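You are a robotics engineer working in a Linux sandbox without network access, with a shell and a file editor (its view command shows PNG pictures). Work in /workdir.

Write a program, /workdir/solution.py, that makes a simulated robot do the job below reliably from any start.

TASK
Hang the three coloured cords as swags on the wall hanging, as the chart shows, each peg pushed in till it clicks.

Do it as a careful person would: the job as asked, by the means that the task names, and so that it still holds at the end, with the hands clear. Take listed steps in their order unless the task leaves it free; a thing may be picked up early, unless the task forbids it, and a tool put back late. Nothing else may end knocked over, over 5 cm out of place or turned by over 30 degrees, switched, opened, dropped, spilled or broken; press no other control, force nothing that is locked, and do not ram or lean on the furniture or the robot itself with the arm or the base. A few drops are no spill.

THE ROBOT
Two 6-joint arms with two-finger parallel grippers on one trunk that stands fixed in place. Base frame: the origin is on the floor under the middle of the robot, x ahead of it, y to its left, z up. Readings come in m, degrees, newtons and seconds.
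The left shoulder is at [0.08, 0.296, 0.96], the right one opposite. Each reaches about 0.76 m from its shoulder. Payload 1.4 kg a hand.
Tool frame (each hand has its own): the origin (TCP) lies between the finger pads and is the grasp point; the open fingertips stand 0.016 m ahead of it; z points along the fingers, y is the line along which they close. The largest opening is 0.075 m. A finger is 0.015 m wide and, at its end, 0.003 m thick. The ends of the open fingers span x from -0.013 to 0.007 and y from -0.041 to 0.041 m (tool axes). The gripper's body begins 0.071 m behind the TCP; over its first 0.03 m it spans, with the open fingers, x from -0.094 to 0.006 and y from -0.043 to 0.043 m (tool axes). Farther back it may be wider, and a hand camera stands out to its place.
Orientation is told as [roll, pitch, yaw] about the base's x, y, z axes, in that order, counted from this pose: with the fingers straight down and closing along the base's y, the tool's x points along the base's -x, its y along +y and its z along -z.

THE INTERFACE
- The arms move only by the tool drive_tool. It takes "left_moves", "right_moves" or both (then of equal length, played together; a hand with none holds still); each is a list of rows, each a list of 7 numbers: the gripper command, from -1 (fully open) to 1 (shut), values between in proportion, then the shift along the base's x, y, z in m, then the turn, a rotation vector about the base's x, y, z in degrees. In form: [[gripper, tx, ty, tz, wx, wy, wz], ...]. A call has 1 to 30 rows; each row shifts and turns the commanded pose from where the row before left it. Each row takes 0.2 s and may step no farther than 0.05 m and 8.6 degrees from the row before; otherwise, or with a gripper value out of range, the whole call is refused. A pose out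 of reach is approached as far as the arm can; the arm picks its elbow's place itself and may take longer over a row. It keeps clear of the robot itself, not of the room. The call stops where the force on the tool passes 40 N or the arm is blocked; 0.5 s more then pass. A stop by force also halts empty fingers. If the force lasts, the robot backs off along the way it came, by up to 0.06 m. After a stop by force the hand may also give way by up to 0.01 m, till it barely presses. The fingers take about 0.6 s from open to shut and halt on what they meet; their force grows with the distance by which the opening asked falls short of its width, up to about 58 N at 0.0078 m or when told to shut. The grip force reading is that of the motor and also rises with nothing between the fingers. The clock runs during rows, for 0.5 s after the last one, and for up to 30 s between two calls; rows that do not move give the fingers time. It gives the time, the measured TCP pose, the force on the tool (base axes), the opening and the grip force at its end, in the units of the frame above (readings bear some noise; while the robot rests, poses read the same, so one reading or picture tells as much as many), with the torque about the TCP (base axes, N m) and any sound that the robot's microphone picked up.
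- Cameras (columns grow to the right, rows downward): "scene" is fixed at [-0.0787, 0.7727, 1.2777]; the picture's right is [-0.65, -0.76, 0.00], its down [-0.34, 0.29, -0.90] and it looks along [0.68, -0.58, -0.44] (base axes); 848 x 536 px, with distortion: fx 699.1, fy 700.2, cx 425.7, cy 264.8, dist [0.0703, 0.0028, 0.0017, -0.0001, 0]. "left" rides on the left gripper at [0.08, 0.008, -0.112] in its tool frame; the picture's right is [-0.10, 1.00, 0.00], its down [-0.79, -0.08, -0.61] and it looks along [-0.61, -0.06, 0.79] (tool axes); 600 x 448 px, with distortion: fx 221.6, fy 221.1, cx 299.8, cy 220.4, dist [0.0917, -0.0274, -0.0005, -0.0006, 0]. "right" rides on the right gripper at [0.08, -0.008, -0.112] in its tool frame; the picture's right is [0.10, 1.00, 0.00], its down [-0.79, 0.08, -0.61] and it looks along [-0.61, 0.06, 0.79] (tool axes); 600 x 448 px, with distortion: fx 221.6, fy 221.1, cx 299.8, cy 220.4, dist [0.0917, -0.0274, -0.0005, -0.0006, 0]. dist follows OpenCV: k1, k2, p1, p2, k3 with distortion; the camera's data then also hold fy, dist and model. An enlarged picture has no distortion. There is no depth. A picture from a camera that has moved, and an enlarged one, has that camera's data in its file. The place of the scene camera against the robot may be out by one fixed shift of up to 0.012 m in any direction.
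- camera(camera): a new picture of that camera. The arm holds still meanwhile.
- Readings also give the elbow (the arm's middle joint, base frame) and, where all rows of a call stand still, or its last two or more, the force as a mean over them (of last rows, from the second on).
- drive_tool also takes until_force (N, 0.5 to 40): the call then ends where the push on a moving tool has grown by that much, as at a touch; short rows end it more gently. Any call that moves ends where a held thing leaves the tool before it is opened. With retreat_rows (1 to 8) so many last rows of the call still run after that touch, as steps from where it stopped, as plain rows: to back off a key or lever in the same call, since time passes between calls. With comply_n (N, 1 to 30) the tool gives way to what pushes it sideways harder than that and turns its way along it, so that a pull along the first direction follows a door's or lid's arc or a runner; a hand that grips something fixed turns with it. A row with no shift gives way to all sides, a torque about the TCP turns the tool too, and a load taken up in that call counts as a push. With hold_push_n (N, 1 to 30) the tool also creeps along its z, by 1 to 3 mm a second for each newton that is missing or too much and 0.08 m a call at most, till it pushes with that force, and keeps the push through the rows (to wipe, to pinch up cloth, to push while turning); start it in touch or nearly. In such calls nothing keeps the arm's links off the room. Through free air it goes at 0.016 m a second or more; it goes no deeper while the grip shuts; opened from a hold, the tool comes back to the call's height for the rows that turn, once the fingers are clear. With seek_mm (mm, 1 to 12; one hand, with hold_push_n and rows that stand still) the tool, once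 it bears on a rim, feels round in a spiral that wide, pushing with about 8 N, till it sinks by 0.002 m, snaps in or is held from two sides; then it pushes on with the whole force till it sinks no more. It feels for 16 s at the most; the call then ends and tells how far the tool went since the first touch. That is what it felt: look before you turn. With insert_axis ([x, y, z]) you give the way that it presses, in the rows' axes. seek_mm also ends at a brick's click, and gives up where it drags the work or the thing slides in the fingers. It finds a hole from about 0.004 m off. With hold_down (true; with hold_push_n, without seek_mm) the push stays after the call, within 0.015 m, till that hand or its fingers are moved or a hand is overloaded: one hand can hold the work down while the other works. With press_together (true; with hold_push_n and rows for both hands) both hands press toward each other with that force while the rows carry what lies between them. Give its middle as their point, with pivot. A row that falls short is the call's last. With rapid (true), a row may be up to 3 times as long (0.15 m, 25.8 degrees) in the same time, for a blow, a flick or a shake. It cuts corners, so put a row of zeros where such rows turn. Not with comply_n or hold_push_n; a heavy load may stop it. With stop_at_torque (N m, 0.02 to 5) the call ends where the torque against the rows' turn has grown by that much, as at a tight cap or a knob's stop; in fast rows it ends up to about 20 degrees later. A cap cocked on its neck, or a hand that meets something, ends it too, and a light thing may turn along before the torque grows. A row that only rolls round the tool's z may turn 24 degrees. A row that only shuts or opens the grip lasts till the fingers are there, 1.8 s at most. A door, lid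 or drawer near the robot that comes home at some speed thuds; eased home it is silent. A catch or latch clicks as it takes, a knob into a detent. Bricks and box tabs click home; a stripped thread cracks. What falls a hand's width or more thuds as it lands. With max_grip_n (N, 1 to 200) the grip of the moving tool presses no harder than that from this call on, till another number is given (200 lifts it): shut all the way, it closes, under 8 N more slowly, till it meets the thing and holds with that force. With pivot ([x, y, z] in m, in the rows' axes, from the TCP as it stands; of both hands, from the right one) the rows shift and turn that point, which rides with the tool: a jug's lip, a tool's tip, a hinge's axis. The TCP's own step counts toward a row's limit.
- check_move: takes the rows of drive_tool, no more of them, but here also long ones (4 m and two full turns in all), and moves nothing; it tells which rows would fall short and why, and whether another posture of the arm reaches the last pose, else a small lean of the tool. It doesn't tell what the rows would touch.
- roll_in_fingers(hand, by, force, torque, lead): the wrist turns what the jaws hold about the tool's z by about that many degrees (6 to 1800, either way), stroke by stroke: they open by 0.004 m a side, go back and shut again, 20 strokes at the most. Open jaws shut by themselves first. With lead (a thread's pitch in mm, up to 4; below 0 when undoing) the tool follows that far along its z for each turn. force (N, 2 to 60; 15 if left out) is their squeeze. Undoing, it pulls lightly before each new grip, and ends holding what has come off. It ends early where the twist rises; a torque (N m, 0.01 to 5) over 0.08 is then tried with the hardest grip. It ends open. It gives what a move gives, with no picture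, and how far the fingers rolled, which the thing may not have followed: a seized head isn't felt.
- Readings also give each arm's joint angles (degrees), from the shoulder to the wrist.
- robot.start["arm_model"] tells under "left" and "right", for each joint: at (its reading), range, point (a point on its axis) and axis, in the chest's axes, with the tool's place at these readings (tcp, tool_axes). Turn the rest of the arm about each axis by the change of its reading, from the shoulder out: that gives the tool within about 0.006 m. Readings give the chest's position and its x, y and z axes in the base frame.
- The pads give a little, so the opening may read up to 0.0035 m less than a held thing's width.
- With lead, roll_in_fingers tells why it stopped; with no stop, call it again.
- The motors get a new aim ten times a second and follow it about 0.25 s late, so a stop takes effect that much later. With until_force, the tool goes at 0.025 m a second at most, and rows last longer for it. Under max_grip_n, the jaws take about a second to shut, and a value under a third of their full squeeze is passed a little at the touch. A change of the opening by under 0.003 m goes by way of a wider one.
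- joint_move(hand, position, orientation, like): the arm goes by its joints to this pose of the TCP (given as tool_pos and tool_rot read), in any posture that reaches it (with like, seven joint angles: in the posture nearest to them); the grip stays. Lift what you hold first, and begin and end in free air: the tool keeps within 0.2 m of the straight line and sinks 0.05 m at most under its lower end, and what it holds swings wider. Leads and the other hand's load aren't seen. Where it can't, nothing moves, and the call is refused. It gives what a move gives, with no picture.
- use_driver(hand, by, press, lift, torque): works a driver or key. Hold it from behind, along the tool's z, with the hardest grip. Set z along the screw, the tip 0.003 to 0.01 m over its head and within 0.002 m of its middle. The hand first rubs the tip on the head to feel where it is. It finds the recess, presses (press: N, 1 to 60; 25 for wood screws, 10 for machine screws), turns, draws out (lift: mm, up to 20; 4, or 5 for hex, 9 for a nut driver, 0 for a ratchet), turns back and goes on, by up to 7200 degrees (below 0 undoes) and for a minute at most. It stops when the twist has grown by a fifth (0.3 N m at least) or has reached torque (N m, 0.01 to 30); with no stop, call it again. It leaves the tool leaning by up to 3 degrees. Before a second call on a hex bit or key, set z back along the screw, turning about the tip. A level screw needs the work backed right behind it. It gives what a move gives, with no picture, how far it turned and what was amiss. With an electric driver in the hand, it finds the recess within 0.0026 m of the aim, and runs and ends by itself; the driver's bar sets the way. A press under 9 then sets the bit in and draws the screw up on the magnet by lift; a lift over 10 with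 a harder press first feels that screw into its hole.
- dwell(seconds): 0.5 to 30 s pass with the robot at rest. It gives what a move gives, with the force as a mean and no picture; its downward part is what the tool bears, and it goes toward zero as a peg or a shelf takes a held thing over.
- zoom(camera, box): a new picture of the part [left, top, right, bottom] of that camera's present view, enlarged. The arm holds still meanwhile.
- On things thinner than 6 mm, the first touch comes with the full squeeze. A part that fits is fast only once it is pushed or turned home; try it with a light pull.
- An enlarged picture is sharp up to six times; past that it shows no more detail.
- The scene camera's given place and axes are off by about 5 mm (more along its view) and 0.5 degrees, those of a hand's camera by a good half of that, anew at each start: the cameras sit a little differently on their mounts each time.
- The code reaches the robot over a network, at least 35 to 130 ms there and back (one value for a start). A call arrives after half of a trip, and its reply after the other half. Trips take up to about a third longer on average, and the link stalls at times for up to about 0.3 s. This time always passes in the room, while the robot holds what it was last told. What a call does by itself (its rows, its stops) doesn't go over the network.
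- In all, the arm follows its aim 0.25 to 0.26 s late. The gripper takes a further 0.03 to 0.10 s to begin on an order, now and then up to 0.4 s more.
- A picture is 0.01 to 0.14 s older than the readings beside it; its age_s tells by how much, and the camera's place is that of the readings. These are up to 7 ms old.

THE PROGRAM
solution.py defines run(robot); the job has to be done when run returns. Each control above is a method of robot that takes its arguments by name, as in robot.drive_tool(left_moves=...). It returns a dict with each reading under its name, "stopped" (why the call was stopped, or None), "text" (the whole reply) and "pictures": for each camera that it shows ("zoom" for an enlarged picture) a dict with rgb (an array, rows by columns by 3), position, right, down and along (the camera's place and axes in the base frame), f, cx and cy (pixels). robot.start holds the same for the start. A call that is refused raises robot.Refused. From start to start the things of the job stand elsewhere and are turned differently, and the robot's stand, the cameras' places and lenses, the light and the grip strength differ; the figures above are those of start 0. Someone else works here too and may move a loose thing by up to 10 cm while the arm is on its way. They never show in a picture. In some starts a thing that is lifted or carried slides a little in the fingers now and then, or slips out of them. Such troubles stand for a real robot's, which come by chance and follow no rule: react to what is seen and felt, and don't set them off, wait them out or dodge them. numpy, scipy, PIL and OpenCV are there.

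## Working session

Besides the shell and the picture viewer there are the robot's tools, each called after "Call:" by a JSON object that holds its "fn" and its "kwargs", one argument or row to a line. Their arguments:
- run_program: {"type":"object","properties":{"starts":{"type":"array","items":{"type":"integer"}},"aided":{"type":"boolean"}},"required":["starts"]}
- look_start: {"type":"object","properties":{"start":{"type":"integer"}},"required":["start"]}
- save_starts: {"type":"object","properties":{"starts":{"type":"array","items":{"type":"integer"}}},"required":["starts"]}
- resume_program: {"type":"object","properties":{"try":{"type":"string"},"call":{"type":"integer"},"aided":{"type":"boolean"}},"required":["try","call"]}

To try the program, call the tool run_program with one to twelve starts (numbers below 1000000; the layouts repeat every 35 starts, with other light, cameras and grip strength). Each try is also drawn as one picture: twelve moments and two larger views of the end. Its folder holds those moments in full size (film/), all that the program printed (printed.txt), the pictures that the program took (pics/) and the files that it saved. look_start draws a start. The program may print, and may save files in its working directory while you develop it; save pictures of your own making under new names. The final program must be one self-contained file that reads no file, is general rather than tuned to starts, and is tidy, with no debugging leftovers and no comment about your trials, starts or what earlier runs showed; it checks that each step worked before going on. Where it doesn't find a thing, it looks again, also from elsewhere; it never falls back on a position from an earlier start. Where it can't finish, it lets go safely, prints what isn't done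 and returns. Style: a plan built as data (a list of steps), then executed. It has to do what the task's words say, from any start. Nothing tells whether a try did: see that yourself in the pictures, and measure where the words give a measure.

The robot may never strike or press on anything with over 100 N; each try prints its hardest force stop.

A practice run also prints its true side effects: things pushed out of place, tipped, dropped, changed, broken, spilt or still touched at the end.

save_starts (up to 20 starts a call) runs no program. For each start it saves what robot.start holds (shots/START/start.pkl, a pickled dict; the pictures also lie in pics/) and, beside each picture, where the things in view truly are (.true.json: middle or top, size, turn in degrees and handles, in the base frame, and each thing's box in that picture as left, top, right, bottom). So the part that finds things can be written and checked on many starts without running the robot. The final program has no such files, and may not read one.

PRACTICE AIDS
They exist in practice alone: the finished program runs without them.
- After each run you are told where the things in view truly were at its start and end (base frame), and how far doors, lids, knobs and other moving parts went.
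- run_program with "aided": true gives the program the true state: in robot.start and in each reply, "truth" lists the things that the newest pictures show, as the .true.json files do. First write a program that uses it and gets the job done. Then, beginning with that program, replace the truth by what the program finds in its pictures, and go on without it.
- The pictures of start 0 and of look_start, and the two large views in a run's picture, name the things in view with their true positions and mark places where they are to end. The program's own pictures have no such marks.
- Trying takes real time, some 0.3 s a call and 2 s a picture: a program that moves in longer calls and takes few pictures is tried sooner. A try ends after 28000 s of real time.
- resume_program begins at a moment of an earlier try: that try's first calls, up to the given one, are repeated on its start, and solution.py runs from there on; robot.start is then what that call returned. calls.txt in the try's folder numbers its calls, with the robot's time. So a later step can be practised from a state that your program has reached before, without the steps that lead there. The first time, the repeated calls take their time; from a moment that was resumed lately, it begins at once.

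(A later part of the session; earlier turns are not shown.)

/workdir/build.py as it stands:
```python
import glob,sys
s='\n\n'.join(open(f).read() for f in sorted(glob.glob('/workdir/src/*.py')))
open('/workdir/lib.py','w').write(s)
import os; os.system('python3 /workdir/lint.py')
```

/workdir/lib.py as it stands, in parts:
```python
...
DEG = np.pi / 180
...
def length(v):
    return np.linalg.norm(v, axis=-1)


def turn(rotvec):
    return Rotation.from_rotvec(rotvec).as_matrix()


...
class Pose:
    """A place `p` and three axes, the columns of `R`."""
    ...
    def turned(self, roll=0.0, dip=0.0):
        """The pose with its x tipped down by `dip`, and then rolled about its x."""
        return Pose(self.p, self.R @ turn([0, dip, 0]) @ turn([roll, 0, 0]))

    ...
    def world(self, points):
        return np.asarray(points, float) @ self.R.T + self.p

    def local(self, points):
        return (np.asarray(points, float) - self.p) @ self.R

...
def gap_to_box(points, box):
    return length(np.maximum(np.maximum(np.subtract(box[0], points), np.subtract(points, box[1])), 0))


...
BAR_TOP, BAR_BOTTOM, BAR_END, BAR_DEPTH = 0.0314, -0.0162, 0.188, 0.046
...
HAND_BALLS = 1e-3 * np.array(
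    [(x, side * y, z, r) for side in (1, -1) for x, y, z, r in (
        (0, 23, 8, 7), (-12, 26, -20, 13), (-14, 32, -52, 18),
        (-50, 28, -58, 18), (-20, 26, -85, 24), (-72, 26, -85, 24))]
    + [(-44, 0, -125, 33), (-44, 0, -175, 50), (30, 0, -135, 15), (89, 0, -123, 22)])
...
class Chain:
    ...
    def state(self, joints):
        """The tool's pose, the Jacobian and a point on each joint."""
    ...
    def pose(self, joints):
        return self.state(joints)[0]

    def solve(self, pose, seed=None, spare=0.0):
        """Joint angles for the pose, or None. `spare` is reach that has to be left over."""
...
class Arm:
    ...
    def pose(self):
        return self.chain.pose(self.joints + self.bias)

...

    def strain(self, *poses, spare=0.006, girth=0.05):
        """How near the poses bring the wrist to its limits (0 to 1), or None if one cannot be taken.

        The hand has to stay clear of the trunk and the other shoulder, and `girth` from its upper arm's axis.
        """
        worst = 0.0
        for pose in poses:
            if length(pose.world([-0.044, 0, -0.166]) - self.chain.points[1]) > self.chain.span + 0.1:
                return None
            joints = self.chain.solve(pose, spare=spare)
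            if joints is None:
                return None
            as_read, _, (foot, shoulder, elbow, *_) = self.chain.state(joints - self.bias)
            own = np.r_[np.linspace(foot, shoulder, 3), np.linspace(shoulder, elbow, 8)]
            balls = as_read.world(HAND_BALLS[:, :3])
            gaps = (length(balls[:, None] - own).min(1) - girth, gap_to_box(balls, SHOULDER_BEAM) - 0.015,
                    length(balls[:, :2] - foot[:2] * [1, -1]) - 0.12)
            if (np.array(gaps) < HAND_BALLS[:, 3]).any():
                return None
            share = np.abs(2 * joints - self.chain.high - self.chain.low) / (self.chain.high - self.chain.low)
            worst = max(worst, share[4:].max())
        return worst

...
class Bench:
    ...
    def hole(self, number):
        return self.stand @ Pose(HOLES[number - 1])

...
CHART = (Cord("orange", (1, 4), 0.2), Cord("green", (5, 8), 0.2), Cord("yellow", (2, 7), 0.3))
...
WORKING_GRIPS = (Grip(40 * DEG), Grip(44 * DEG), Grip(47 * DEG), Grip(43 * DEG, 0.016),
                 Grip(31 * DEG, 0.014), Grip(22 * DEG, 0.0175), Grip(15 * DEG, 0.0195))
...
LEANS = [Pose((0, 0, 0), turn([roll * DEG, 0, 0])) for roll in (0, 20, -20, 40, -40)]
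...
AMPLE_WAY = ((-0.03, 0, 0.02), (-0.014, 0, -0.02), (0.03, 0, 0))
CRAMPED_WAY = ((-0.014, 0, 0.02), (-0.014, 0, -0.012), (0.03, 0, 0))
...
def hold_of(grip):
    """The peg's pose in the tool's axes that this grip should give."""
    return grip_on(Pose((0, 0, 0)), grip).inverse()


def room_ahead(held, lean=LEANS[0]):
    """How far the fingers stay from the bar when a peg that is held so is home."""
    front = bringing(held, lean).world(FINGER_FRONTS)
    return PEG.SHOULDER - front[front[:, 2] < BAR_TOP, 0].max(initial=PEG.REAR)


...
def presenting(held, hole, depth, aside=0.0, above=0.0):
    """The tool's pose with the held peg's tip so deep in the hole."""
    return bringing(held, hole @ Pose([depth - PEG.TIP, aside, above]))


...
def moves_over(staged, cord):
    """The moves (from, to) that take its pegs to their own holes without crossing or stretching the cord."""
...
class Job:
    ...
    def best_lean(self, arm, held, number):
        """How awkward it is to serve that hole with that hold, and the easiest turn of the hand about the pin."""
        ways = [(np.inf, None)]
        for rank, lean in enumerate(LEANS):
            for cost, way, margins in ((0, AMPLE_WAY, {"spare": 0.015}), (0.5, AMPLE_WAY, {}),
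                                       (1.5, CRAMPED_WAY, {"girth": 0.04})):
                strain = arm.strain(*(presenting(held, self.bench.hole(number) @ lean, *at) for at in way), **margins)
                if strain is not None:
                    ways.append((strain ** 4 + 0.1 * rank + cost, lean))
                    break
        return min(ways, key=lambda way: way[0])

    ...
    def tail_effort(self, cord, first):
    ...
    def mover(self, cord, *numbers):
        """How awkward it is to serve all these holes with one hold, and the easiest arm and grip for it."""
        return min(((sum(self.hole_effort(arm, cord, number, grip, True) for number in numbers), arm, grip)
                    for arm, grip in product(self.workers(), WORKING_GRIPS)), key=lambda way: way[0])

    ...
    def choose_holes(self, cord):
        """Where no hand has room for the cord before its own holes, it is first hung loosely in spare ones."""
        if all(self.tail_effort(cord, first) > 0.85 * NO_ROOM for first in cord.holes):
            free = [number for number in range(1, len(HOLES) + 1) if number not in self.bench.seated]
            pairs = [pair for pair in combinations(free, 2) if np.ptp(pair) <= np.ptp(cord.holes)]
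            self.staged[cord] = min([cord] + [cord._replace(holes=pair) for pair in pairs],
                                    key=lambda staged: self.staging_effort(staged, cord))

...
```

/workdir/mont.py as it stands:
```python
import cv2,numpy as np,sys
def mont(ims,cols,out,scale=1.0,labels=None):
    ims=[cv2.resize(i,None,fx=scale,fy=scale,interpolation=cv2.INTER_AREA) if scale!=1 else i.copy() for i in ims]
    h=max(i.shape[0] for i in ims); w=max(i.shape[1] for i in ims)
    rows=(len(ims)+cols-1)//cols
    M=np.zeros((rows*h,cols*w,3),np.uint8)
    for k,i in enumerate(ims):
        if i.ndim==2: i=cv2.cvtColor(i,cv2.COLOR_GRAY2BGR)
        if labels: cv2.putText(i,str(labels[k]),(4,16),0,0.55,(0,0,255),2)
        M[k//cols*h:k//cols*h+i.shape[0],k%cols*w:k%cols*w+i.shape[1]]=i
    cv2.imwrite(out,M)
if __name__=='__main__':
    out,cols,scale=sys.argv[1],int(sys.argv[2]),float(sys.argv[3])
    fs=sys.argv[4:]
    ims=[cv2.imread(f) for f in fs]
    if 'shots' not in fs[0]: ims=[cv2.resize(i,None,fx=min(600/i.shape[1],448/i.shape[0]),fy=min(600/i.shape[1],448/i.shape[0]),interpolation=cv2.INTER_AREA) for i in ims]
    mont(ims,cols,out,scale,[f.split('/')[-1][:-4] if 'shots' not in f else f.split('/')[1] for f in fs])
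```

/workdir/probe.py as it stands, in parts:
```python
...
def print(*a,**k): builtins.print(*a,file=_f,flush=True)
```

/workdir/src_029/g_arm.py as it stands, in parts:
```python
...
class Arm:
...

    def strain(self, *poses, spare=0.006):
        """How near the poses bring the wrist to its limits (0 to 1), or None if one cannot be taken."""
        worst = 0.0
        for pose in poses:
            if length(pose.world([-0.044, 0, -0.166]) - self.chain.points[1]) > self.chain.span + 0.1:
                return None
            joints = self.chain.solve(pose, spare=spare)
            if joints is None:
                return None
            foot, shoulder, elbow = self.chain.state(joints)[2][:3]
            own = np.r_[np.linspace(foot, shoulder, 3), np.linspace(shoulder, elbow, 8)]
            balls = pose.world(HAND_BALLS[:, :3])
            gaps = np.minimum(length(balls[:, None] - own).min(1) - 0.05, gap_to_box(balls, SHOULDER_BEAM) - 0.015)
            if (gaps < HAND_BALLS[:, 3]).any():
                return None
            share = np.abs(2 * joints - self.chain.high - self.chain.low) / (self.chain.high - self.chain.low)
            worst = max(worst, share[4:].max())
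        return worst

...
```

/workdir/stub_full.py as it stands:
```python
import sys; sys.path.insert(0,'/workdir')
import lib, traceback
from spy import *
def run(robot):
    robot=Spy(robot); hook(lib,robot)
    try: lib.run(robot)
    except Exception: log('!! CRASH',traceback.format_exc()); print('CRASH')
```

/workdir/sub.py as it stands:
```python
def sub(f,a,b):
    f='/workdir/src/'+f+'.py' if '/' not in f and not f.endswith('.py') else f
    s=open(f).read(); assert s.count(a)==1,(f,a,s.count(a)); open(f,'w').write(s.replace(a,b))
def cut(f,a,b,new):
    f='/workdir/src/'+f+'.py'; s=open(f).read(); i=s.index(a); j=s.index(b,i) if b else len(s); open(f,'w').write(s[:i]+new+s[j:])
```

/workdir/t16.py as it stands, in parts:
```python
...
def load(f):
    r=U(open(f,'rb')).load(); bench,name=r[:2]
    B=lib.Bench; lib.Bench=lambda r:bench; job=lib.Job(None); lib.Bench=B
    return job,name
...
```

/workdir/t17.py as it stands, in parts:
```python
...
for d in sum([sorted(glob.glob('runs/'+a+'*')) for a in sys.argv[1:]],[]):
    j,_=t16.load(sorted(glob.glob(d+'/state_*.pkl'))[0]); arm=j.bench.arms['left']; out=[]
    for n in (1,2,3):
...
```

```bash
cd /workdir && cat > /tmp/p.py <<'EOF'
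import sys; sys.path.insert(0,'/workdir')
from sub import *
cut('i_job','            for cost, way, margins in','                if strain is not None:','''            hole = self.bench.hole(number) @ lean
            for cost, way, spare in ((0, AMPLE_WAY, 0.015), (0.5, AMPLE_WAY, 0.006), (1.5, CRAMPED_WAY, 0.006)):
                strain = arm.strain(*(presenting(held, hole, *at) for at in way), spare=spare)
''')
sub('g_arm','def strain(self, *poses, spare=0.006, girth=0.05):','def strain(self, *poses, spare=0.006):')
sub('g_arm',"The hand has to stay clear of the trunk and the other shoulder, and `girth` from its upper arm's axis.","The hand has to stay clear of its own upper arm, the trunk and the other shoulder.")
sub('g_arm','.min(1) - girth,','.min(1) - 0.05,')
EOF
python3 /tmp/p.py; python3 build.py; cat > t18.py <<'EOF'
import glob,sys,numpy as np,t16,lib
from lib import *
from multiprocessing import Pool
def one(d):
    j,_=t16.load(sorted(glob.glob(d+'/state_*.pkl'))[0]); out=[]
    lib.note=lambda *a:np.isfinite(a[2]) and out.append(f'{a[1]}{a[2]}')
    for seated,c in (({},CHART[0]),({1:'orange',4:'orange',5:'green',8:'green'},CHART[2])):
        j.bench.seated=seated; j.choose_holes(c); s=j.staged[c]
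        out.append([round(float(j.tail_effort(s,f)),1) for f in s.holes])
        for m in moves_over(s,c):
            e,arm,g=j.mover(c,*m); out.append((m,round(g.pitch/DEG),[LEANS.index(j.best_lean(arm,hold_of(g),n)[1]) for n in m]))
    return d[-3:],*out
for r in Pool(2).map(one,sum([sorted(glob.glob('runs/'+a+'*')) for a in sys.argv[1:]],[])): print(*[str(x).replace(' ','') for x in r])
EOF
python3 t18.py 035 033
```

```text
710 (3,6)11.38 [4.0,2.3] ((6,4),15,[0,0]) ((3,1),15,[1,0]) (6,7)3.76 [0.3,3.4] ((6,2),15,[0,2])
780 (3,6)10.73 [4.0,2.3] ((6,4),15,[0,0]) ((3,1),15,[1,2]) (3,7)14.53 (6,7)3.76 [0.3,3.4] ((6,2),15,[0,2])
815 (3,6)11.38 [4.0,2.3] ((6,4),15,[0,0]) ((3,1),15,[1,0]) (6,7)3.76 [0.3,3.4] ((6,2),15,[0,2])
850 (3,6)11.39 [4.0,2.3] ((6,4),15,[0,0]) ((3,1),15,[1,0]) (3,7)14.54 (6,7)3.76 [0.3,3.4] ((6,2),15,[0,2])
885 (3,6)10.72 [4.0,2.3] ((6,4),15,[0,0]) ((3,1),15,[1,2]) (3,7)14.52 (6,7)3.76 [0.3,3.4] ((6,2),15,[0,2])
920 (3,6)11.42 [4.0,2.3] ((6,4),15,[0,0]) ((3,1),15,[1,0]) (6,7)3.78 [0.3,3.2] ((6,2),15,[0,2])
t10 (3,6)11.39 [4.0,2.3] ((6,4),15,[0,0]) ((3,1),15,[1,0]) (6,7)3.76 [0.3,3.4] ((6,2),15,[0,2])
t45 (3,6)11.38 [4.0,2.3] ((6,4),15,[0,0]) ((3,1),15,[1,0]) (6,7)3.76 [0.3,3.4] ((6,2),15,[0,2])
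t80 (3,6)11.42 [4.0,2.3] ((6,4),15,[0,0]) ((3,1),15,[1,0]) (6,7)3.77 [0.3,3.4] ((6,2),15,[0,2])
```

```bash
cd /workdir && cp stub_full.py solution.py
```

```text
(no output)
```

Call:
{"fn": "run_program", "kwargs": {
  "starts": [710,45,955,990]
}}

```text
start 710: the program ran to its end; ended at 784 s after 502 calls; force stops 0; side effects: none; picture: runs/037_start710/film.png
truly, at the start (base frame, m): orange swag cord middle [0.124, 0.624, 0.725]; orange cord peg middle [0.094, 0.7, 0.73], turned -9.0 degrees; orange cord peg middle [0.177, 0.687, 0.73], turned -9.0 degrees; green swag cord middle [0.595, 0.215, 0.725]; green cord peg middle [0.651, 0.273, 0.73], turned -12.0 degrees; yellow swag cord middle [0.512, 0.109, 0.724]; yellow cord peg middle [0.472, 0.213, 0.73], turned -17.0 degrees; yellow cord peg middle [0.602, 0.173, 0.73], turned -17.0 degrees; brown kit mailer left front ear middle [0.735, -0.136, 0.721], turned to -0.0 degrees (shut 90.0, open 0.0)
truly, at the end (base frame, m): orange swag cord middle [0.21, 0.417, 0.814]; orange cord peg middle [0.207, 0.51, 0.825], turned -45.0 degrees; orange cord peg middle [0.3, 0.416, 0.825], turned -45.0 degrees; green swag cord middle [0.333, 0.299, 0.81]; green cord peg middle [0.332, 0.385, 0.825], turned -45.0 degrees; green cord peg middle [0.425, 0.292, 0.825], turned -45.0 degrees; yellow swag cord middle [0.31, 0.277, 0.808]; yellow cord peg middle [0.314, 0.342, 0.741], turned -108.0 degrees; yellow cord peg middle [0.394, 0.323, 0.825], turned -45.0 degrees; swag chart middle [0.508, 0.611, 0.822], turned -57.0 degrees
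truly, parts that move: brown kit mailer left front ear turns from 90 (shut) to 0 (open) degrees: -0 at the start, -0 to -0 on the way, -0 at the end; brown kit mailer left inner wall turns from 90 (shut) to 0 (open) degrees: 0 at the start, 0 to 0 on the way, 0 at the end; brown kit mailer left wall top turns from 90 (shut) to 0 (open) degrees: 0 at the start, 0 to 0 on the way, 0 at the end; brown kit mailer left back ear turns from 90 (shut) to 0 (open) degrees: 0 at the start, 0 to 0 on the way, 0 at the end; brown kit mailer left outer wall turns from 90 (shut) to 0 (open) degrees: -0 at the start, -0 to -0 on the way, -0 at the end; brown kit mailer left lid wing turns from 90 (shut) to 0 (open) degrees: 0 at the start, 0 to 0 on the way, 0 at the end
finish the yellow cord: the left arm fell short of [0.2  0.44 0.86]
finish the yellow cord: no loose yellow peg is to be seen
finish the yellow cord: no loose yellow peg is to be seen
finish the yellow cord: no loose yellow peg is to be seen
check the swags: no loose yellow peg is to be seen
check the swags: no loose yellow peg is to be seen
Not done: the yellow peg is not in hole 2

start 45: the program ran to its end; ended at 743 s after 487 calls; force stops 0; side effects: none; picture: runs/037_start45/film.png
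truly, at the start (base frame, m): orange swag cord middle [0.124, 0.624, 0.725]; orange cord peg middle [0.094, 0.7, 0.73], turned -9.0 degrees; orange cord peg middle [0.177, 0.687, 0.73], turned -9.0 degrees; green swag cord middle [0.595, 0.215, 0.725]; green cord peg middle [0.569, 0.291, 0.73], turned -12.0 degrees; green cord peg middle [0.651, 0.273, 0.73], turned -12.0 degrees; yellow swag cord middle [0.512, 0.109, 0.724]; yellow cord peg middle [0.472, 0.213, 0.73], turned -17.0 degrees; yellow cord peg middle [0.602, 0.173, 0.73], turned -17.0 degrees; swag chart middle [0.508, 0.611, 0.822], turned -57.0 degrees; brown kit mailer left front ear middle [0.735, -0.136, 0.721], turned to -0.0 degrees (shut 90.0, open 0.0)
truly, at the end (base frame, m): orange swag cord middle [0.212, 0.417, 0.811]; orange cord peg middle [0.207, 0.51, 0.825], turned -44.0 degrees; orange cord peg middle [0.3, 0.416, 0.825], turned -45.0 degrees; green swag cord middle [0.333, 0.296, 0.814]; green cord peg middle [0.332, 0.385, 0.825], turned -45.0 degrees; green cord peg middle [0.425, 0.292, 0.825], turned -45.0 degrees; yellow swag cord middle [0.276, 0.321, 0.817]; yellow cord peg middle [0.222, 0.404, 0.742], turned -76.0 degrees; yellow cord peg middle [0.394, 0.323, 0.825], turned -45.0 degrees; swag chart middle [0.508, 0.611, 0.822], turned -57.0 degrees
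truly, parts that move: brown kit mailer left front ear turns from 90 (shut) to 0 (open) degrees: -0 at the start, -0 to -0 on the way, -0 at the end; brown kit mailer left inner wall turns from 90 (shut) to 0 (open) degrees: 0 at the start, 0 to 0 on the way, 0 at the end; brown kit mailer left wall top turns from 90 (shut) to 0 (open) degrees: 0 at the start, 0 to 0 on the way, 0 at the end; brown kit mailer left back ear turns from 90 (shut) to 0 (open) degrees: 0 at the start, 0 to 0 on the way, 0 at the end; brown kit mailer left outer wall turns from 90 (shut) to 0 (open) degrees: -0 at the start, -0 to -0 on the way, -0 at the end
finish the yellow cord: the peg does not show between the fingers
finish the yellow cord: no loose yellow peg is to be seen
finish the yellow cord: no loose yellow peg is to be seen
finish the yellow cord: no loose yellow peg is to be seen
check the swags: no loose yellow peg is to be seen
check the swags: no loose yellow peg is to be seen
Not done: the yellow peg is not in hole 2

start 955: the program ran to its end; ended at 824 s after 528 calls; force stops 0; side effects: none; picture: runs/037_start955/film.png
truly, at the start (base frame, m): orange swag cord middle [0.124, 0.624, 0.725]; orange cord peg middle [0.094, 0.7, 0.73], turned -9.0 degrees; orange cord peg middle [0.177, 0.687, 0.73], turned -9.0 degrees; green swag cord middle [0.595, 0.215, 0.725]; green cord peg middle [0.651, 0.273, 0.73], turned -12.0 degrees; yellow swag cord middle [0.512, 0.109, 0.724]; yellow cord peg middle [0.472, 0.213, 0.73], turned -17.0 degrees; yellow cord peg middle [0.602, 0.173, 0.73], turned -17.0 degrees; brown kit mailer left front ear middle [0.735, -0.136, 0.721], turned to -0.0 degrees (shut 90.0, open 0.0)
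truly, at the end (base frame, m): orange swag cord middle [0.211, 0.417, 0.814]; orange cord peg middle [0.207, 0.51, 0.825], turned -44.0 degrees; orange cord peg middle [0.3, 0.416, 0.825], turned -45.0 degrees; green swag cord middle [0.333, 0.299, 0.809]; green cord peg middle [0.332, 0.385, 0.825], turned -45.0 degrees; green cord peg middle [0.425, 0.292, 0.825], turned -45.0 degrees; yellow swag cord middle [0.309, 0.294, 0.807]; yellow cord peg middle [0.352, 0.336, 0.741], turned -102.0 degrees; yellow cord peg middle [0.394, 0.323, 0.825], turned -45.0 degrees; swag chart middle [0.508, 0.611, 0.822], turned -57.0 degrees
truly, parts that move: brown kit mailer left front ear turns from 90 (shut) to 0 (open) degrees: -0 at the start, -0 to -0 on the way, -0 at the end; brown kit mailer left inner wall turns from 90 (shut) to 0 (open) degrees: 0 at the start, 0 to 0 on the way, 0 at the end; brown kit mailer left wall top turns from 90 (shut) to 0 (open) degrees: 0 at the start, 0 to 0 on the way, 0 at the end; brown kit mailer left back ear turns from 90 (shut) to 0 (open) degrees: 0 at the start, 0 to 0 on the way, 0 at the end; brown kit mailer left outer wall turns from 90 (shut) to 0 (open) degrees: -0 at the start, -0 to -0 on the way, -0 at the end; brown kit mailer left lid wing turns from 90 (shut) to 0 (open) degrees: 0 at the start, 0 to 0 on the way, 0 at the end
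finish the yellow cord: the left arm fell short of [0.2  0.44 0.87]
finish the yellow cord: no loose yellow peg is to be seen
finish the yellow cord: no loose yellow peg is to be seen
finish the yellow cord: no loose yellow peg is to be seen
check the swags: no loose yellow peg is to be seen
check the swags: no loose yellow peg is to be seen
Not done: the yellow peg is not in hole 2

start 990: the program ran to its end; ended at 812 s after 521 calls; force stops 0; side effects: none; picture: runs/037_start990/film.png
truly, at the start (base frame, m): orange swag cord middle [0.124, 0.624, 0.725]; orange cord peg middle [0.094, 0.7, 0.73], turned -9.0 degrees; orange cord peg middle [0.177, 0.687, 0.73], turned -9.0 degrees; green swag cord middle [0.595, 0.215, 0.725]; green cord peg middle [0.569, 0.291, 0.73], turned -12.0 degrees; green cord peg middle [0.651, 0.273, 0.73], turned -12.0 degrees; yellow swag cord middle [0.512, 0.109, 0.724]; yellow cord peg middle [0.472, 0.213, 0.73], turned -17.0 degrees; yellow cord peg middle [0.602, 0.173, 0.73], turned -17.0 degrees; brown kit mailer left front ear middle [0.735, -0.136, 0.721], turned to -0.0 degrees (shut 90.0, open 0.0)
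truly, at the end (base frame, m): orange swag cord middle [0.21, 0.417, 0.815]; orange cord peg middle [0.207, 0.51, 0.825], turned -44.0 degrees; orange cord peg middle [0.3, 0.416, 0.825], turned -45.0 degrees; green swag cord middle [0.334, 0.299, 0.808]; green cord peg middle [0.332, 0.385, 0.825], turned -45.0 degrees; green cord peg middle [0.425, 0.292, 0.825], turned -45.0 degrees; yellow swag cord middle [0.309, 0.283, 0.805]; yellow cord peg middle [0.331, 0.346, 0.742], turned -97.0 degrees; yellow cord peg middle [0.394, 0.323, 0.825], turned -45.0 degrees; swag chart middle [0.508, 0.611, 0.822], turned -57.0 degrees
truly, parts that move: brown kit mailer left front ear turns from 90 (shut) to 0 (open) degrees: -0 at the start, -0 to -0 on the way, -0 at the end; brown kit mailer left inner wall turns from 90 (shut) to 0 (open) degrees: 0 at the start, 0 to 0 on the way, 0 at the end; brown kit mailer left wall top turns from 90 (shut) to 0 (open) degrees: 0 at the start, 0 to 0 on the way, 0 at the end; brown kit mailer left back ear turns from 90 (shut) to 0 (open) degrees: 0 at the start, 0 to 0 on the way, 0 at the end; brown kit mailer left outer wall turns from 90 (shut) to 0 (open) degrees: -0 at the start, -0 to -0 on the way, -0 at the end
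finish the yellow cord: the left arm fell short of [0.2  0.44 0.86]
finish the yellow cord: no loose yellow peg is to be seen
finish the yellow cord: no loose yellow peg is to be seen
finish the yellow cord: no loose yellow peg is to be seen
check the swags: no loose yellow peg is to be seen
check the swags: no loose yellow peg is to be seen
Not done: the yellow peg is not in hole 2
```

```bash
cd /workdir && for s in 710 45 955 990; do sed -n '/-- finish the yellow/,/PRINT/p' runs/037_start$s/log.txt | grep -E 'move over|pull|!!|short|held' | cut -c1-210; done; for s in 780 815; do sed -n '/-- finish the yellow/,/-- check/p' runs/035_start$s/log.txt | grep -E 'held|hole' | cut -c1-150; done
```

```text
   330 522s move over 6 2 15
   340 533s pull 3 [9.4, -1.3, -0.4]
   341 535s pull 3 [8.3, -1.4, -0.4]
   342 536s pull 5 [-23.7, 9.6, -10.9]
   !! 344 drive_tool ["left hand out of reach, approached as far as the arm can: row 18 (row 18: the arm would meet the robot's body; short by 0.01 m and 1.0 degrees)"]
   344 543s short [32.2, -33.0, -1.4] [-44.9, -14.8, 146.4, 32.5, 75.7, -1.1] [-44.9, -14.8, 146.4, 32.5, 75.7, -1.1] [0.9, -0.7, 0.8]
   !! PRINT 345 finish the yellow cord: the left arm fell short of [0.2  0.44 0.86]
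   320 490s move over 6 2 15
   331 503s pull 3 [8.2, -0.8, -0.3]
   332 504s pull 3 [-7.7, 5.4, -4.6]
337 held ([226.5, 454.2, 813.9], [39.2, -13.2]) moved [8.2, -0.5, 3.7] [1.9, 14.1, -0.1] q 0.19 None
337 held ([239.9, 460.7, 807.6], [33.5, -26.9]) moved [22.3, -2.7, -3.8] [7.1, 28.8, -1.6] q 0.27 None
   !! PRINT 337 finish the yellow cord: the peg does not show between the fingers
   336 534s move over 6 2 15
   351 552s pull 3 [-3.9, 4.8, -2.1]
   !! 353 drive_tool ["left hand out of reach, approached as far as the arm can: row 17 (row 17: the arm would meet the robot's body; short by 0.005 m and 1.0 degrees)"]
   353 558s short [39.4, -40.5, 5.6] [-40.7, -16.4, 144.9, 34.6, 78.5, 2.9] [-40.7, -16.4, 144.9, 34.6, 78.5, 2.9] [-0.9, -1.3, 0.4]
   !! PRINT 354 finish the yellow cord: the left arm fell short of [0.2  0.44 0.87]
   331 527s move over 6 2 15
   343 541s pull 3 [6.3, -1.3, -0.7]
   344 543s pull 3 [-14.0, 5.9, -7.3]
   !! 346 drive_tool ["left hand out of reach, approached as far as the arm can: row 17 (row 17: the arm would meet the robot's body; short by 0.007 m and 1.0 degrees)"]
   346 549s short [36.2, -39.4, 0.2] [-41.7, -15.3, 145.9, 33.2, 77.7, 1.8] [-41.7, -15.3, 145.9, 33.2, 77.7, 1.8] [-0.1, -2.2, -0.2]
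   !! PRINT 347 finish the yellow cord: the left arm fell short of [0.2  0.44 0.86]
346 held ([210.6, 458.7, 810.8], [42.7, -0.0]) moved [0.0, -0.1, -0.3] [-0.9, -0.4, -2.3] q 0.66 yellow
   347 539s hole [0.0, 1.5, 2.1]
350 held ([209.5, 458.1, 816.1], [45.1, -0.1]) moved [-0.1, 0.3, 0.9] [0.1, -0.1, 0.0] q 0.7 yellow
   351 542s hole [0.0, -0.7, 0.2]
368 held ([229.9, 474.0, 828.2], [43.6, -0.6]) moved [-0.2, -0.6, 0.6] [0.4, 0.1, -2.0] q 0.64 yellow
346 held ([211.6, 456.6, 809.0], [44.4, 1.1]) moved [0.1, 0.7, 0.2] [-0.5, -1.1, 0.1] q 0.67 yellow
   347 535s hole [0.0, 3.0, 2.0]
350 held ([209.0, 458.5, 814.1], [44.6, 0.0]) moved [-0.2, 0.9, 0.2] [0.2, -0.1, 0.1] q 0.64 yellow
   351 538s hole [-0.0, 0.3, -0.0]
370 held ([230.5, 473.4, 825.9], [44.7, 0.8]) moved [0.5, 0.9, 0.5] [0.1, -0.1, -0.0] q 0.71 yellow
```

```bash
cd /workdir && grep -n "BAR_TOP" src/e_stand.py | head -2; sed -n '/-- finish the orange/,/-- choose/p' runs/035_start780/log.txt | grep -E 'held|move' | cut -c1-40 | tr '\n' ' '; ls runs/037_start45/film; python3 mont.py v/a.png 3 0.6 runs/037_start45/views/337.png runs/035_start780/views/346.png runs/035_start780/views/347.png
```

```text
6:BAR_TOP, BAR_BOTTOM, BAR_END, BAR_DEPTH = 0.0314, -0.0162, 0.188, 0.046
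68:    edges = np.array([(0, y, z) for z in (FOOT_TOP, FOOT_BOTTOM, BAR_TOP, BAR_BOTTOM) for y in ys])
   90 158s move over 6 4 15 92 peg ([356.4, 348.0, 826.2], [45.1, 1. 96 peg ([356.2, 348.1, 826.0], [45.0, 0. 99 peg ([356.0, 348.8, 825.8], [45.1, 0. 109 held ([276.0, 393.7, 811.1], [45.0,     127 207s move over 3 1 15 129 peg ([261.7, 442.3, 826.7], [45.1, 1 132 peg ([260.9, 443.0, 826.8], [45.5, 0 135 peg ([260.9, 443.3, 827.0], [45.4, 0 145 held ([185.3, 482.2, 811.2], [44.8,  165 held ([197.7, 505.6, 829.6], [47.2,  00_0s.png
01_23s.png
02_81s.png
03_106s.png
04_134s.png
05_168s.png
06_233s.png
07_298s.png
08_371s.png
09_460s.png
10_637s.png
11_743s.png
```

View /workdir/v/a.png

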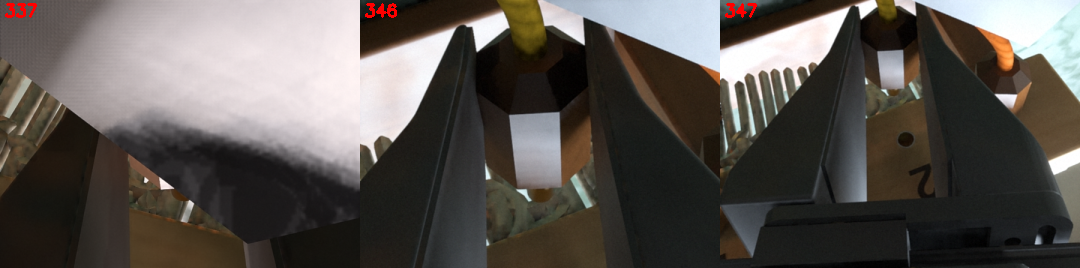

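```bash
cd /workdir && cat > t17.py <<'EOF'
import glob,sys,numpy as np,t16
from lib import *
np.set_printoptions(precision=3,suppress=True)
for d in sum([sorted(glob.glob('runs/'+a+'*')) for a in sys.argv[1:]],[]):
    j,_=t16.load(sorted(glob.glob(d+'/state_*.pkl'))[0]); arm=j.bench.arms['left']; out=[]
    for n in (1,2,3):
        row=[]; g=WORKING_GRIPS[-1]
        for k,lean in enumerate([Pose((0, 0, 0), turn([roll * DEG, 0, 0])) for roll in (-20,0,20,30,40)]):
            P=presenting(hold_of(g),j.bench.hole(n)@lean,-0.014,0,-0.015)
            q=arm.chain.solve(P)
            if q is None: row.append('-'); continue
            pose,_,(foot,sh,el,*_)=arm.chain.state(q)
            sight=np.linspace((pose@arm.mount).p,pose.p,30)
            a=length(sight[:,None]-np.linspace(foot,sh,9)).min()
            PP=[presenting(hold_of(g),j.bench.hole(n)@lean,*at) for at in CRAMPED_WAY]
            s=arm.strain(*PP)
            row.append('%d:%s'%(a*1000,'-' if s is None else '%.2f'%s))
        out.append(' '.join(row))
    print(d[-3:],' | '.join(out))
print(foot,sh,el,(pose@arm.mount).p,pose.p,np.degrees(arm.chain.low),np.degrees(arm.chain.high))
for r in (0,20,30,40): print(r,np.degrees(arm.chain.solve(presenting(hold_of(g),j.bench.hole(2).turned(r*DEG),-0.014,0,-0.015))))
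EOF
python3 t17.py 035_start7 033 037_start9
```

```text
710 119:0.28 102:0.10 94:- 93:- 96:0.48 | 98:0.27 90:- 92:- 98:0.38 105:0.48 | 93:- 96:- 109:0.28 118:0.38 128:0.47
780 116:0.28 99:0.10 90:- 90:- 92:- | 95:0.27 86:- 89:- 94:0.38 102:0.48 | 90:- 92:- 106:0.28 115:0.38 126:0.47
t10 115:0.28 98:0.10 90:- 90:- 92:0.48 | 94:0.27 86:- 89:- 95:0.38 102:0.48 | 89:- 93:- 106:0.28 116:0.38 126:0.47
t45 113:0.28 96:0.10 88:- 88:- 91:0.48 | 92:0.27 84:- 88:- 94:0.38 102:0.48 | 88:- 91:- 106:0.28 115:0.38 126:0.47
t80 118:0.28 102:0.10 94:- 94:- 96:0.48 | 98:0.27 91:- 94:- 99:0.38 106:- | 95:- 98:- 111:0.28 120:0.38 130:0.47
955 111:0.28 95:0.10 89:- 90:- 94:- | 92:0.27 85:- 91:- 98:0.38 106:0.48 | 89:- 95:- 110:0.28 120:0.38 131:0.47
990 121:0.28 103:0.10 94:- 93:- 95:0.48 | 100:0.27 90:- 92:- 97:0.38 104:0.48 | 93:- 95:- 107:0.28 116:0.38 127:0.47
[0.06  0.3   0.919] [0.08  0.303 0.96 ] [0.157 0.311 1.212] [0.188 0.302 0.892] [0.23  0.408 0.82 ] [-148.  -88.    2.  -88.    2. -118.] [173. 118. 175.  88. 178. 118.]
0 [-44.134  -8.253 150.991  22.263  90.007   0.008]
20 [-27.959  -2.986 149.009  24.196 112.923  11.538]
30 [-21.155   3.102 146.505  26.998 123.076  17.941]
40 [-15.536  10.912 142.945  31.555 131.996  25.201]
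```

```bash
cd /workdir && sed -i 's/a=length(sight\[:,None\]-np.linspace(foot,sh,9)).min()/a=gap_to_box(sight,SHOULDER_BEAM).min()/; /^print(foot/,$d' t17.py && python3 t17.py 035_start7 033 037_start9; grep -n "def gap_to_box" -A 4 src/*.py
```

```text
710 30:0.28 21:0.10 11:- 5:- 0:0.48 | 3:0.27 0:- 6:- 9:0.38 11:0.48 | 9:- 21:- 31:0.28 35:0.38 38:0.47
780 30:0.28 22:0.10 12:- 6:- 0:- | 4:0.27 0:- 4:- 7:0.38 9:0.48 | 8:- 20:- 29:0.28 33:0.38 36:0.47
t10 27:0.28 19:0.10 8:- 2:- 0:0.48 | 1:0.27 0:- 4:- 7:0.38 9:0.48 | 7:- 19:- 28:0.28 32:0.38 35:0.47
t45 26:0.28 18:0.10 8:- 2:- 0:0.48 | 0:0.27 0:- 4:- 7:0.38 9:0.48 | 8:- 19:- 29:0.28 32:0.38 35:0.47
t80 24:0.28 17:0.10 7:- 2:- 0:0.48 | 0:0.27 0:- 3:- 6:0.38 9:- | 6:- 18:- 28:0.28 32:0.38 35:0.47
955 27:0.28 19:0.10 8:- 2:- 0:- | 2:0.27 0:- 7:- 10:0.38 12:0.48 | 11:- 23:- 32:0.28 36:0.38 39:0.47
990 31:0.28 23:0.10 12:- 6:- 0:0.48 | 4:0.27 0:- 5:- 8:0.38 11:0.48 | 7:- 20:- 30:0.28 34:0.38 37:0.47
src/b_geom.py:96:def gap_to_box(points, box):
src/b_geom.py-97-    return length(np.maximum(np.maximum(np.subtract(box[0], points), np.subtract(points, box[1])), 0))
```

```bash
cd /workdir && cat > t17.py <<'EOF'
import glob,sys,numpy as np,t16
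from lib import *
def girth(arm,P):
    q=arm.chain.solve(P); r,_,(foot,sh,el,*_)=arm.chain.state(q-arm.bias)
    own=np.r_[np.linspace(foot,sh,3),np.linspace(sh,el,8)]
    return (length(r.world(HAND_BALLS[:,:3])[:,None]-own).min(1)-HAND_BALLS[:,3]).min()*1000
for d in sum([sorted(glob.glob('runs/'+a+'*')) for a in sys.argv[1:]],[]):
    j,_=t16.load(sorted(glob.glob(d+'/state_*.pkl'))[0]); arm=j.bench.arms['left']; out=[]
    for g in WORKING_GRIPS[-2:]:
        row=[]
        for roll in (20,25,30):
            H=j.bench.hole(2).turned(roll*DEG); h=hold_of(g)
            b=j.bench.stand.local(presenting(h,H,-0.014,0,-0.015).world(HAND_BALLS[:,:3]))
            c=(gap_to_box(b,((0,-1,-1),(BAR_DEPTH,1,BAR_TOP)))-HAND_BALLS[:,3])[HAND_BALLS[:,2]<-0.03].min()
            row.append('%d,%d bar%d room%.1f;'%(girth(arm,presenting(h,H,-0.014,0,0.02)),girth(arm,presenting(h,H,-0.012,0,0.03)),c*1000,1000*room_ahead(h,Pose((0,0,0)).turned(roll*DEG))))
        out.append(' '.join(row))
    print(d[-3:],' | '.join(out))
EOF
python3 t17.py 035_start7 033_start45 035_start920 037_start955
```

```text
710 40,39 bar22 room1.3; 44,44 bar20 room-0.1; 50,51 bar18 room-1.5; | 45,47 bar14 room-3.2; 51,53 bar12 room-4.3; 57,59 bar10 room-6.7;
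780 38,37 bar22 room1.3; 42,42 bar20 room-0.1; 48,49 bar18 room-1.5; | 44,46 bar14 room-3.2; 49,51 bar12 room-4.3; 55,58 bar10 room-6.7;
t45 39,39 bar22 room1.3; 44,44 bar20 room-0.1; 50,51 bar18 room-1.5; | 45,47 bar14 room-3.2; 50,53 bar12 room-4.3; 57,59 bar10 room-6.7;
920 39,38 bar22 room1.3; 44,44 bar20 room-0.1; 50,51 bar18 room-1.5; | 45,46 bar14 room-3.2; 50,52 bar12 room-4.3; 57,59 bar10 room-6.7;
955 39,39 bar22 room1.3; 44,44 bar20 room-0.1; 50,50 bar18 room-1.5; | 45,47 bar14 room-3.2; 50,53 bar12 room-4.3; 56,59 bar10 room-6.7;
```

```bash
cd /workdir && cat > /tmp/p.py <<'EOF'
import sys; sys.path.insert(0,'/workdir')
from sub import *
cut('i_job','            for cost, way, spare in','                if strain is not None:','''            for cost, way, margins in ((0, AMPLE_WAY, {"spare": 0.015}), (0.5, AMPLE_WAY, {}),
                                       (1.5, CRAMPED_WAY, {"girth": 0.042})):
                strain = arm.strain(*(presenting(held, hole, *at) for at in way), **margins)
''')
sub('g_arm','def strain(self, *poses, spare=0.006):','def strain(self, *poses, spare=0.006, girth=0.05):')
sub('g_arm',"The hand has to stay clear of its own upper arm, the trunk and the other shoulder.","The hand has to stay clear of the trunk and the other shoulder, and `girth` from its upper arm's axis.")
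sub('g_arm','.min(1) - 0.05,','.min(1) - girth,')
EOF
python3 /tmp/p.py; python3 build.py; python3 t18.py 035 033 037_start9 | awk '{print $1,$5,$NF}' | tr '\n' ' '; python3 mont.py v/a.png 2 0.9 $(grep -m1 -A2 'PRINT' runs/037_start710/log.txt >/dev/null; for s in 710 45; do n=$(sed -n '/PRINT/,$p' runs/037_start$s/log.txt | grep -m1 likely | cut -d' ' -f1); echo runs/037_start$s/views/$n.png; done); sed -n '/PRINT/,$p' runs/037_start710/log.txt | head -5 | cut -c1-200
```

```text
710 ((3,1),15,[1,0]) ((6,2),15,[0,1]) 780 ((3,1),15,[1,2]) ((6,2),15,[0,1]) 815 ((3,1),15,[1,0]) ((6,2),15,[0,1]) 850 ((3,1),15,[1,0]) ((6,2),15,[0,1]) 885 ((3,1),15,[1,2]) ((6,2),15,[0,1]) 920 ((3,1),15,[1,0]) ((6,2),15,[0,1]) t10 ((3,1),15,[1,0]) ((6,2),15,[0,1]) t45 ((3,1),15,[1,0]) ((6,2),15,[0,1]) t80 ((3,1),15,[1,0]) ((6,2),15,[0,1]) 955 ((3,1),15,[1,2]) ((6,2),15,[0,1]) 990 ((3,1),15,[1,2]) ((6,2),15,[0,1])    !! PRINT 345 finish the yellow cord: the left arm fell short of [0.2  0.44 0.86]
349 likely [('g', 315, 340), ('g', 354, 386), ('o', 358, 439), ('g', 404, 402), ('o', 421, 472), ('o', 297, 433), ('o', 185, 551), ('y', 437, 302), ('o', 285, 449), ('o', 389, 351), ('y', 501, 313), (
352 likely [('g', 314, 341), ('o', 185, 552), ('o', 219, 572), ('g', 347, 392), ('y', 435, 312), ('o', 318, 414), ('g', 393, 350), ('g', 408, 400), ('-', 537, 314), ('o', 229, 524), ('y', 278, 171)]
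353 peg ([417.1, 302.6, 713.3], [121.2, -21.0]) moved [4.0, 15.2, -13.6] [10.5, 3.1, 0.8] q 0.43 None
356 likely [('o', 570, 718), ('o', 535, 706), ('o', 489, 734), ('y', 705, 593), ('y', 434, 691), ('o', 490, 805), ('g', 653, 664), ('o', 586, 767)]
```

View /workdir/v/a.png

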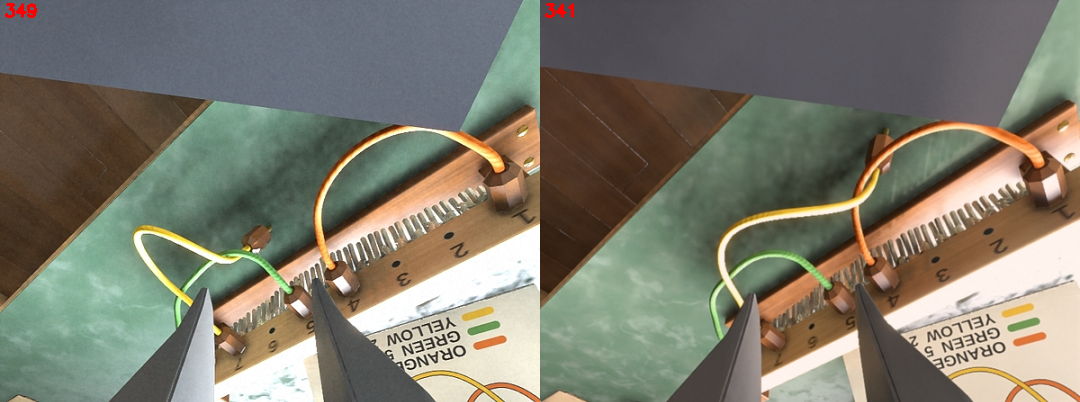

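Call:
{"fn": "run_program", "kwargs": {
  "starts": [710,45,955,990]
}}

```text
start 710: the program ran to its end; ended at 568 s after 391 calls; force stops 0; side effects: none; picture: runs/038_start710/film.png
truly, at the start (base frame, m): orange swag cord middle [0.124, 0.624, 0.725]; orange cord peg middle [0.094, 0.7, 0.73], turned -9.0 degrees; orange cord peg middle [0.177, 0.687, 0.73], turned -9.0 degrees; green swag cord middle [0.595, 0.215, 0.725]; green cord peg middle [0.651, 0.273, 0.73], turned -12.0 degrees; yellow swag cord middle [0.512, 0.109, 0.724]; yellow cord peg middle [0.472, 0.213, 0.73], turned -17.0 degrees; yellow cord peg middle [0.602, 0.173, 0.73], turned -17.0 degrees; brown kit mailer left front ear middle [0.735, -0.136, 0.721], turned to -0.0 degrees (shut 90.0, open 0.0)
truly, at the end (base frame, m): orange swag cord middle [0.211, 0.417, 0.812]; orange cord peg middle [0.207, 0.51, 0.825], turned -45.0 degrees; orange cord peg middle [0.3, 0.416, 0.825], turned -45.0 degrees; green swag cord middle [0.332, 0.298, 0.812]; green cord peg middle [0.332, 0.385, 0.825], turned -45.0 degrees; green cord peg middle [0.425, 0.292, 0.825], turned -45.0 degrees; yellow swag cord middle [0.264, 0.351, 0.812]; yellow cord peg middle [0.238, 0.479, 0.825], turned -45.0 degrees; yellow cord peg middle [0.394, 0.323, 0.825], turned -45.0 degrees; swag chart middle [0.508, 0.611, 0.822], turned -57.0 degrees
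truly, parts that move: brown kit mailer left front ear turns from 90 (shut) to 0 (open) degrees: -0 at the start, -0 to -0 on the way, -0 at the end; brown kit mailer left inner wall turns from 90 (shut) to 0 (open) degrees: 0 at the start, 0 to 0 on the way, 0 at the end; brown kit mailer left wall top turns from 90 (shut) to 0 (open) degrees: 0 at the start, 0 to 0 on the way, 0 at the end; brown kit mailer left back ear turns from 90 (shut) to 0 (open) degrees: 0 at the start, 0 to 0 on the way, 0 at the end; brown kit mailer left outer wall turns from 90 (shut) to 0 (open) degrees: -0 at the start, -0 to -0 on the way, -0 at the end
All three swags hang, and every peg has clicked.

start 45: the program ran to its end; ended at 1159 s after 674 calls; force stops 8, the hardest at 57 N; side effects: none; picture: runs/038_start45/film.png
truly, at the start (base frame, m): orange swag cord middle [0.124, 0.624, 0.725]; orange cord peg middle [0.094, 0.7, 0.73], turned -9.0 degrees; orange cord peg middle [0.177, 0.687, 0.73], turned -9.0 degrees; green swag cord middle [0.595, 0.215, 0.725]; green cord peg middle [0.569, 0.291, 0.73], turned -12.0 degrees; green cord peg middle [0.651, 0.273, 0.73], turned -12.0 degrees; yellow swag cord middle [0.512, 0.109, 0.724]; yellow cord peg middle [0.472, 0.213, 0.73], turned -17.0 degrees; yellow cord peg middle [0.602, 0.173, 0.73], turned -17.0 degrees; swag chart middle [0.508, 0.611, 0.822], turned -57.0 degrees; brown kit mailer left front ear middle [0.735, -0.136, 0.721], turned to -0.0 degrees (shut 90.0, open 0.0)
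truly, at the end (base frame, m): orange swag cord middle [0.309, 0.278, 0.776]; orange cord peg middle [0.271, 0.333, 0.73], turned 14.0 degrees; orange cord peg middle [0.358, 0.349, 0.824], turned -44.0 degrees; green swag cord middle [0.284, 0.316, 0.768]; green cord peg middle [0.332, 0.385, 0.825], turned -45.0 degrees; green cord peg middle [0.347, 0.251, 0.731], turned -117.0 degrees; yellow swag cord middle [0.236, 0.31, 0.763]; yellow cord peg middle [0.297, 0.413, 0.825], turned -45.0 degrees; yellow cord peg middle [0.322, 0.268, 0.745], turned -47.0 degrees; swag chart middle [0.508, 0.611, 0.822], turned -57.0 degrees
truly, parts that move: brown kit mailer left front ear turns from 90 (shut) to 0 (open) degrees: -0 at the start, -0 to -0 on the way, -0 at the end; brown kit mailer left inner wall turns from 90 (shut) to 0 (open) degrees: 0 at the start, 0 to 0 on the way, 0 at the end; brown kit mailer left wall top turns from 90 (shut) to 0 (open) degrees: 0 at the start, 0 to 0 on the way, 0 at the end; brown kit mailer left back ear turns from 90 (shut) to 0 (open) degrees: 0 at the start, 0 to 0 on the way, 0 at the end; brown kit mailer left outer wall turns from 90 (shut) to 0 (open) degrees: -0 at the start, -0 to -0 on the way, -0 at the end
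hang the second end of the orange cord: stopped in row 4 (left hand): the force on the tool passed its limit a
hang the second end of the orange cord: stopped in row 5 (left hand): the force on the tool passed its limit a
hang the second end of the orange cord: stopped in row 4 (left hand): the force on the tool passed its limit a
hang the second end of the orange cord: stopped in row 5 (left hand): the force on the tool passed its limit a
finish the orange cord: stopped in row 5 (left hand): the force on the tool passed its limit at 54 N (the read
finish the orange cord: stopped in row 5 (left hand): the force on the tool passed its limit at 56 N (the read
finish the orange cord: stopped in row 4 (left hand): the force on the tool passed its limit at 40 N (the read
finish the orange cord: stopped in row 5 (left hand): the force on the tool passed its limit at 57 N (the read
hang the second end of the green cord: no loose green peg is to be seen
hang the second end of the green cord: the green peg is no longer where it was seen
hang the second end of the green cord: no loose green peg is to be seen
hang the second end of the green cord: the green peg is no longer where it was seen
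finish the green cord: no loose green peg is to be seen
finish the green cord: no loose green peg is to be seen
finish the green cord: no loose green peg is to be seen
finish the green cord: no loose green peg is to be seen
hang the first end of the yellow cord: the left arm fell short of [0.46 0.18 0.75]
hang the second end of the yellow cord: no loose yellow peg is to be seen
hang the second end of the yellow cord: no loose yellow peg is to be seen
hang the second end of the yellow cord: no loose yellow peg is to be seen
hang the second end of the yellow cord: no loose yellow peg is to be seen
finish the yellow cord: no loose yellow peg is to be seen
finish the yellow cord: no loose yellow peg is to be seen
finish the yellow cord: no loose yellow peg is to be seen
finish the yellow cord: no loose yellow peg is to be seen
check the swags: the orange cord lies where no hand gets at it
check the swags: the orange cord lies where no hand gets at it
Not done: the orange peg is not in hole 1; the green peg is not in hole 8; the yellow peg is not in hole 2; th

start 955: the program ran to its end; ended at 596 s after 411 calls; force stops 0; side effects: none; picture: runs/038_start955/film.png
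truly, at the start (base frame, m): orange swag cord middle [0.124, 0.624, 0.725]; orange cord peg middle [0.094, 0.7, 0.73], turned -9.0 degrees; orange cord peg middle [0.177, 0.687, 0.73], turned -9.0 degrees; green swag cord middle [0.595, 0.215, 0.725]; green cord peg middle [0.651, 0.273, 0.73], turned -12.0 degrees; yellow swag cord middle [0.512, 0.109, 0.724]; yellow cord peg middle [0.472, 0.213, 0.73], turned -17.0 degrees; yellow cord peg middle [0.602, 0.173, 0.73], turned -17.0 degrees; brown kit mailer left front ear middle [0.735, -0.136, 0.721], turned to -0.0 degrees (shut 90.0, open 0.0)
truly, at the end (base frame, m): orange swag cord middle [0.211, 0.417, 0.812]; orange cord peg middle [0.207, 0.51, 0.825], turned -45.0 degrees; orange cord peg middle [0.3, 0.416, 0.825], turned -45.0 degrees; green swag cord middle [0.332, 0.298, 0.812]; green cord peg middle [0.332, 0.385, 0.825], turned -45.0 degrees; green cord peg middle [0.425, 0.292, 0.825], turned -45.0 degrees; yellow swag cord middle [0.264, 0.35, 0.812]; yellow cord peg middle [0.238, 0.478, 0.825], turned -44.0 degrees; yellow cord peg middle [0.394, 0.323, 0.825], turned -45.0 degrees; swag chart middle [0.508, 0.611, 0.822], turned -57.0 degrees
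truly, parts that move: brown kit mailer left front ear turns from 90 (shut) to 0 (open) degrees: -0 at the start, -0 to -0 on the way, -0 at the end; brown kit mailer left inner wall turns from 90 (shut) to 0 (open) degrees: 0 at the start, 0 to 0 on the way, 0 at the end; brown kit mailer left wall top turns from 90 (shut) to 0 (open) degrees: 0 at the start, 0 to 0 on the way, 0 at the end; brown kit mailer left back ear turns from 90 (shut) to 0 (open) degrees: 0 at the start, 0 to 0 on the way, 0 at the end; brown kit mailer left outer wall turns from 90 (shut) to 0 (open) degrees: -0 at the start, -0 to -0 on the way, -0 at the end
All three swags hang, and every peg has clicked.

start 990: the program ran to its end; ended at 547 s after 369 calls; force stops 0; side effects: none; picture: runs/038_start990/film.png
truly, at the start (base frame, m): orange swag cord middle [0.124, 0.624, 0.725]; orange cord peg middle [0.094, 0.7, 0.73], turned -9.0 degrees; orange cord peg middle [0.177, 0.687, 0.73], turned -9.0 degrees; green swag cord middle [0.595, 0.215, 0.725]; green cord peg middle [0.569, 0.291, 0.73], turned -12.0 degrees; green cord peg middle [0.651, 0.273, 0.73], turned -12.0 degrees; yellow swag cord middle [0.512, 0.109, 0.724]; yellow cord peg middle [0.472, 0.213, 0.73], turned -17.0 degrees; yellow cord peg middle [0.602, 0.173, 0.73], turned -17.0 degrees; brown kit mailer left front ear middle [0.735, -0.136, 0.721], turned to -0.0 degrees (shut 90.0, open 0.0)
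truly, at the end (base frame, m): orange swag cord middle [0.211, 0.418, 0.812]; orange cord peg middle [0.207, 0.51, 0.825], turned -45.0 degrees; orange cord peg middle [0.3, 0.416, 0.825], turned -45.0 degrees; green swag cord middle [0.333, 0.298, 0.812]; green cord peg middle [0.332, 0.385, 0.825], turned -45.0 degrees; green cord peg middle [0.425, 0.292, 0.825], turned -45.0 degrees; yellow swag cord middle [0.264, 0.351, 0.812]; yellow cord peg middle [0.238, 0.479, 0.825], turned -45.0 degrees; yellow cord peg middle [0.394, 0.323, 0.825], turned -45.0 degrees; swag chart middle [0.508, 0.611, 0.822], turned -57.0 degrees
truly, parts that move: brown kit mailer left front ear turns from 90 (shut) to 0 (open) degrees: -0 at the start, -0 to -0 on the way, -0 at the end; brown kit mailer left inner wall turns from 90 (shut) to 0 (open) degrees: 0 at the start, 0 to 0 on the way, 0 at the end; brown kit mailer left wall top turns from 90 (shut) to 0 (open) degrees: 0 at the start, 0 to 0 on the way, 0 at the end; brown kit mailer left back ear turns from 90 (shut) to 0 (open) degrees: 0 at the start, 0 to 0 on the way, 0 at the end; brown kit mailer left outer wall turns from 90 (shut) to 0 (open) degrees: -0 at the start, -0 to -0 on the way, -0 at the end
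All three swags hang, and every peg has clicked.
```

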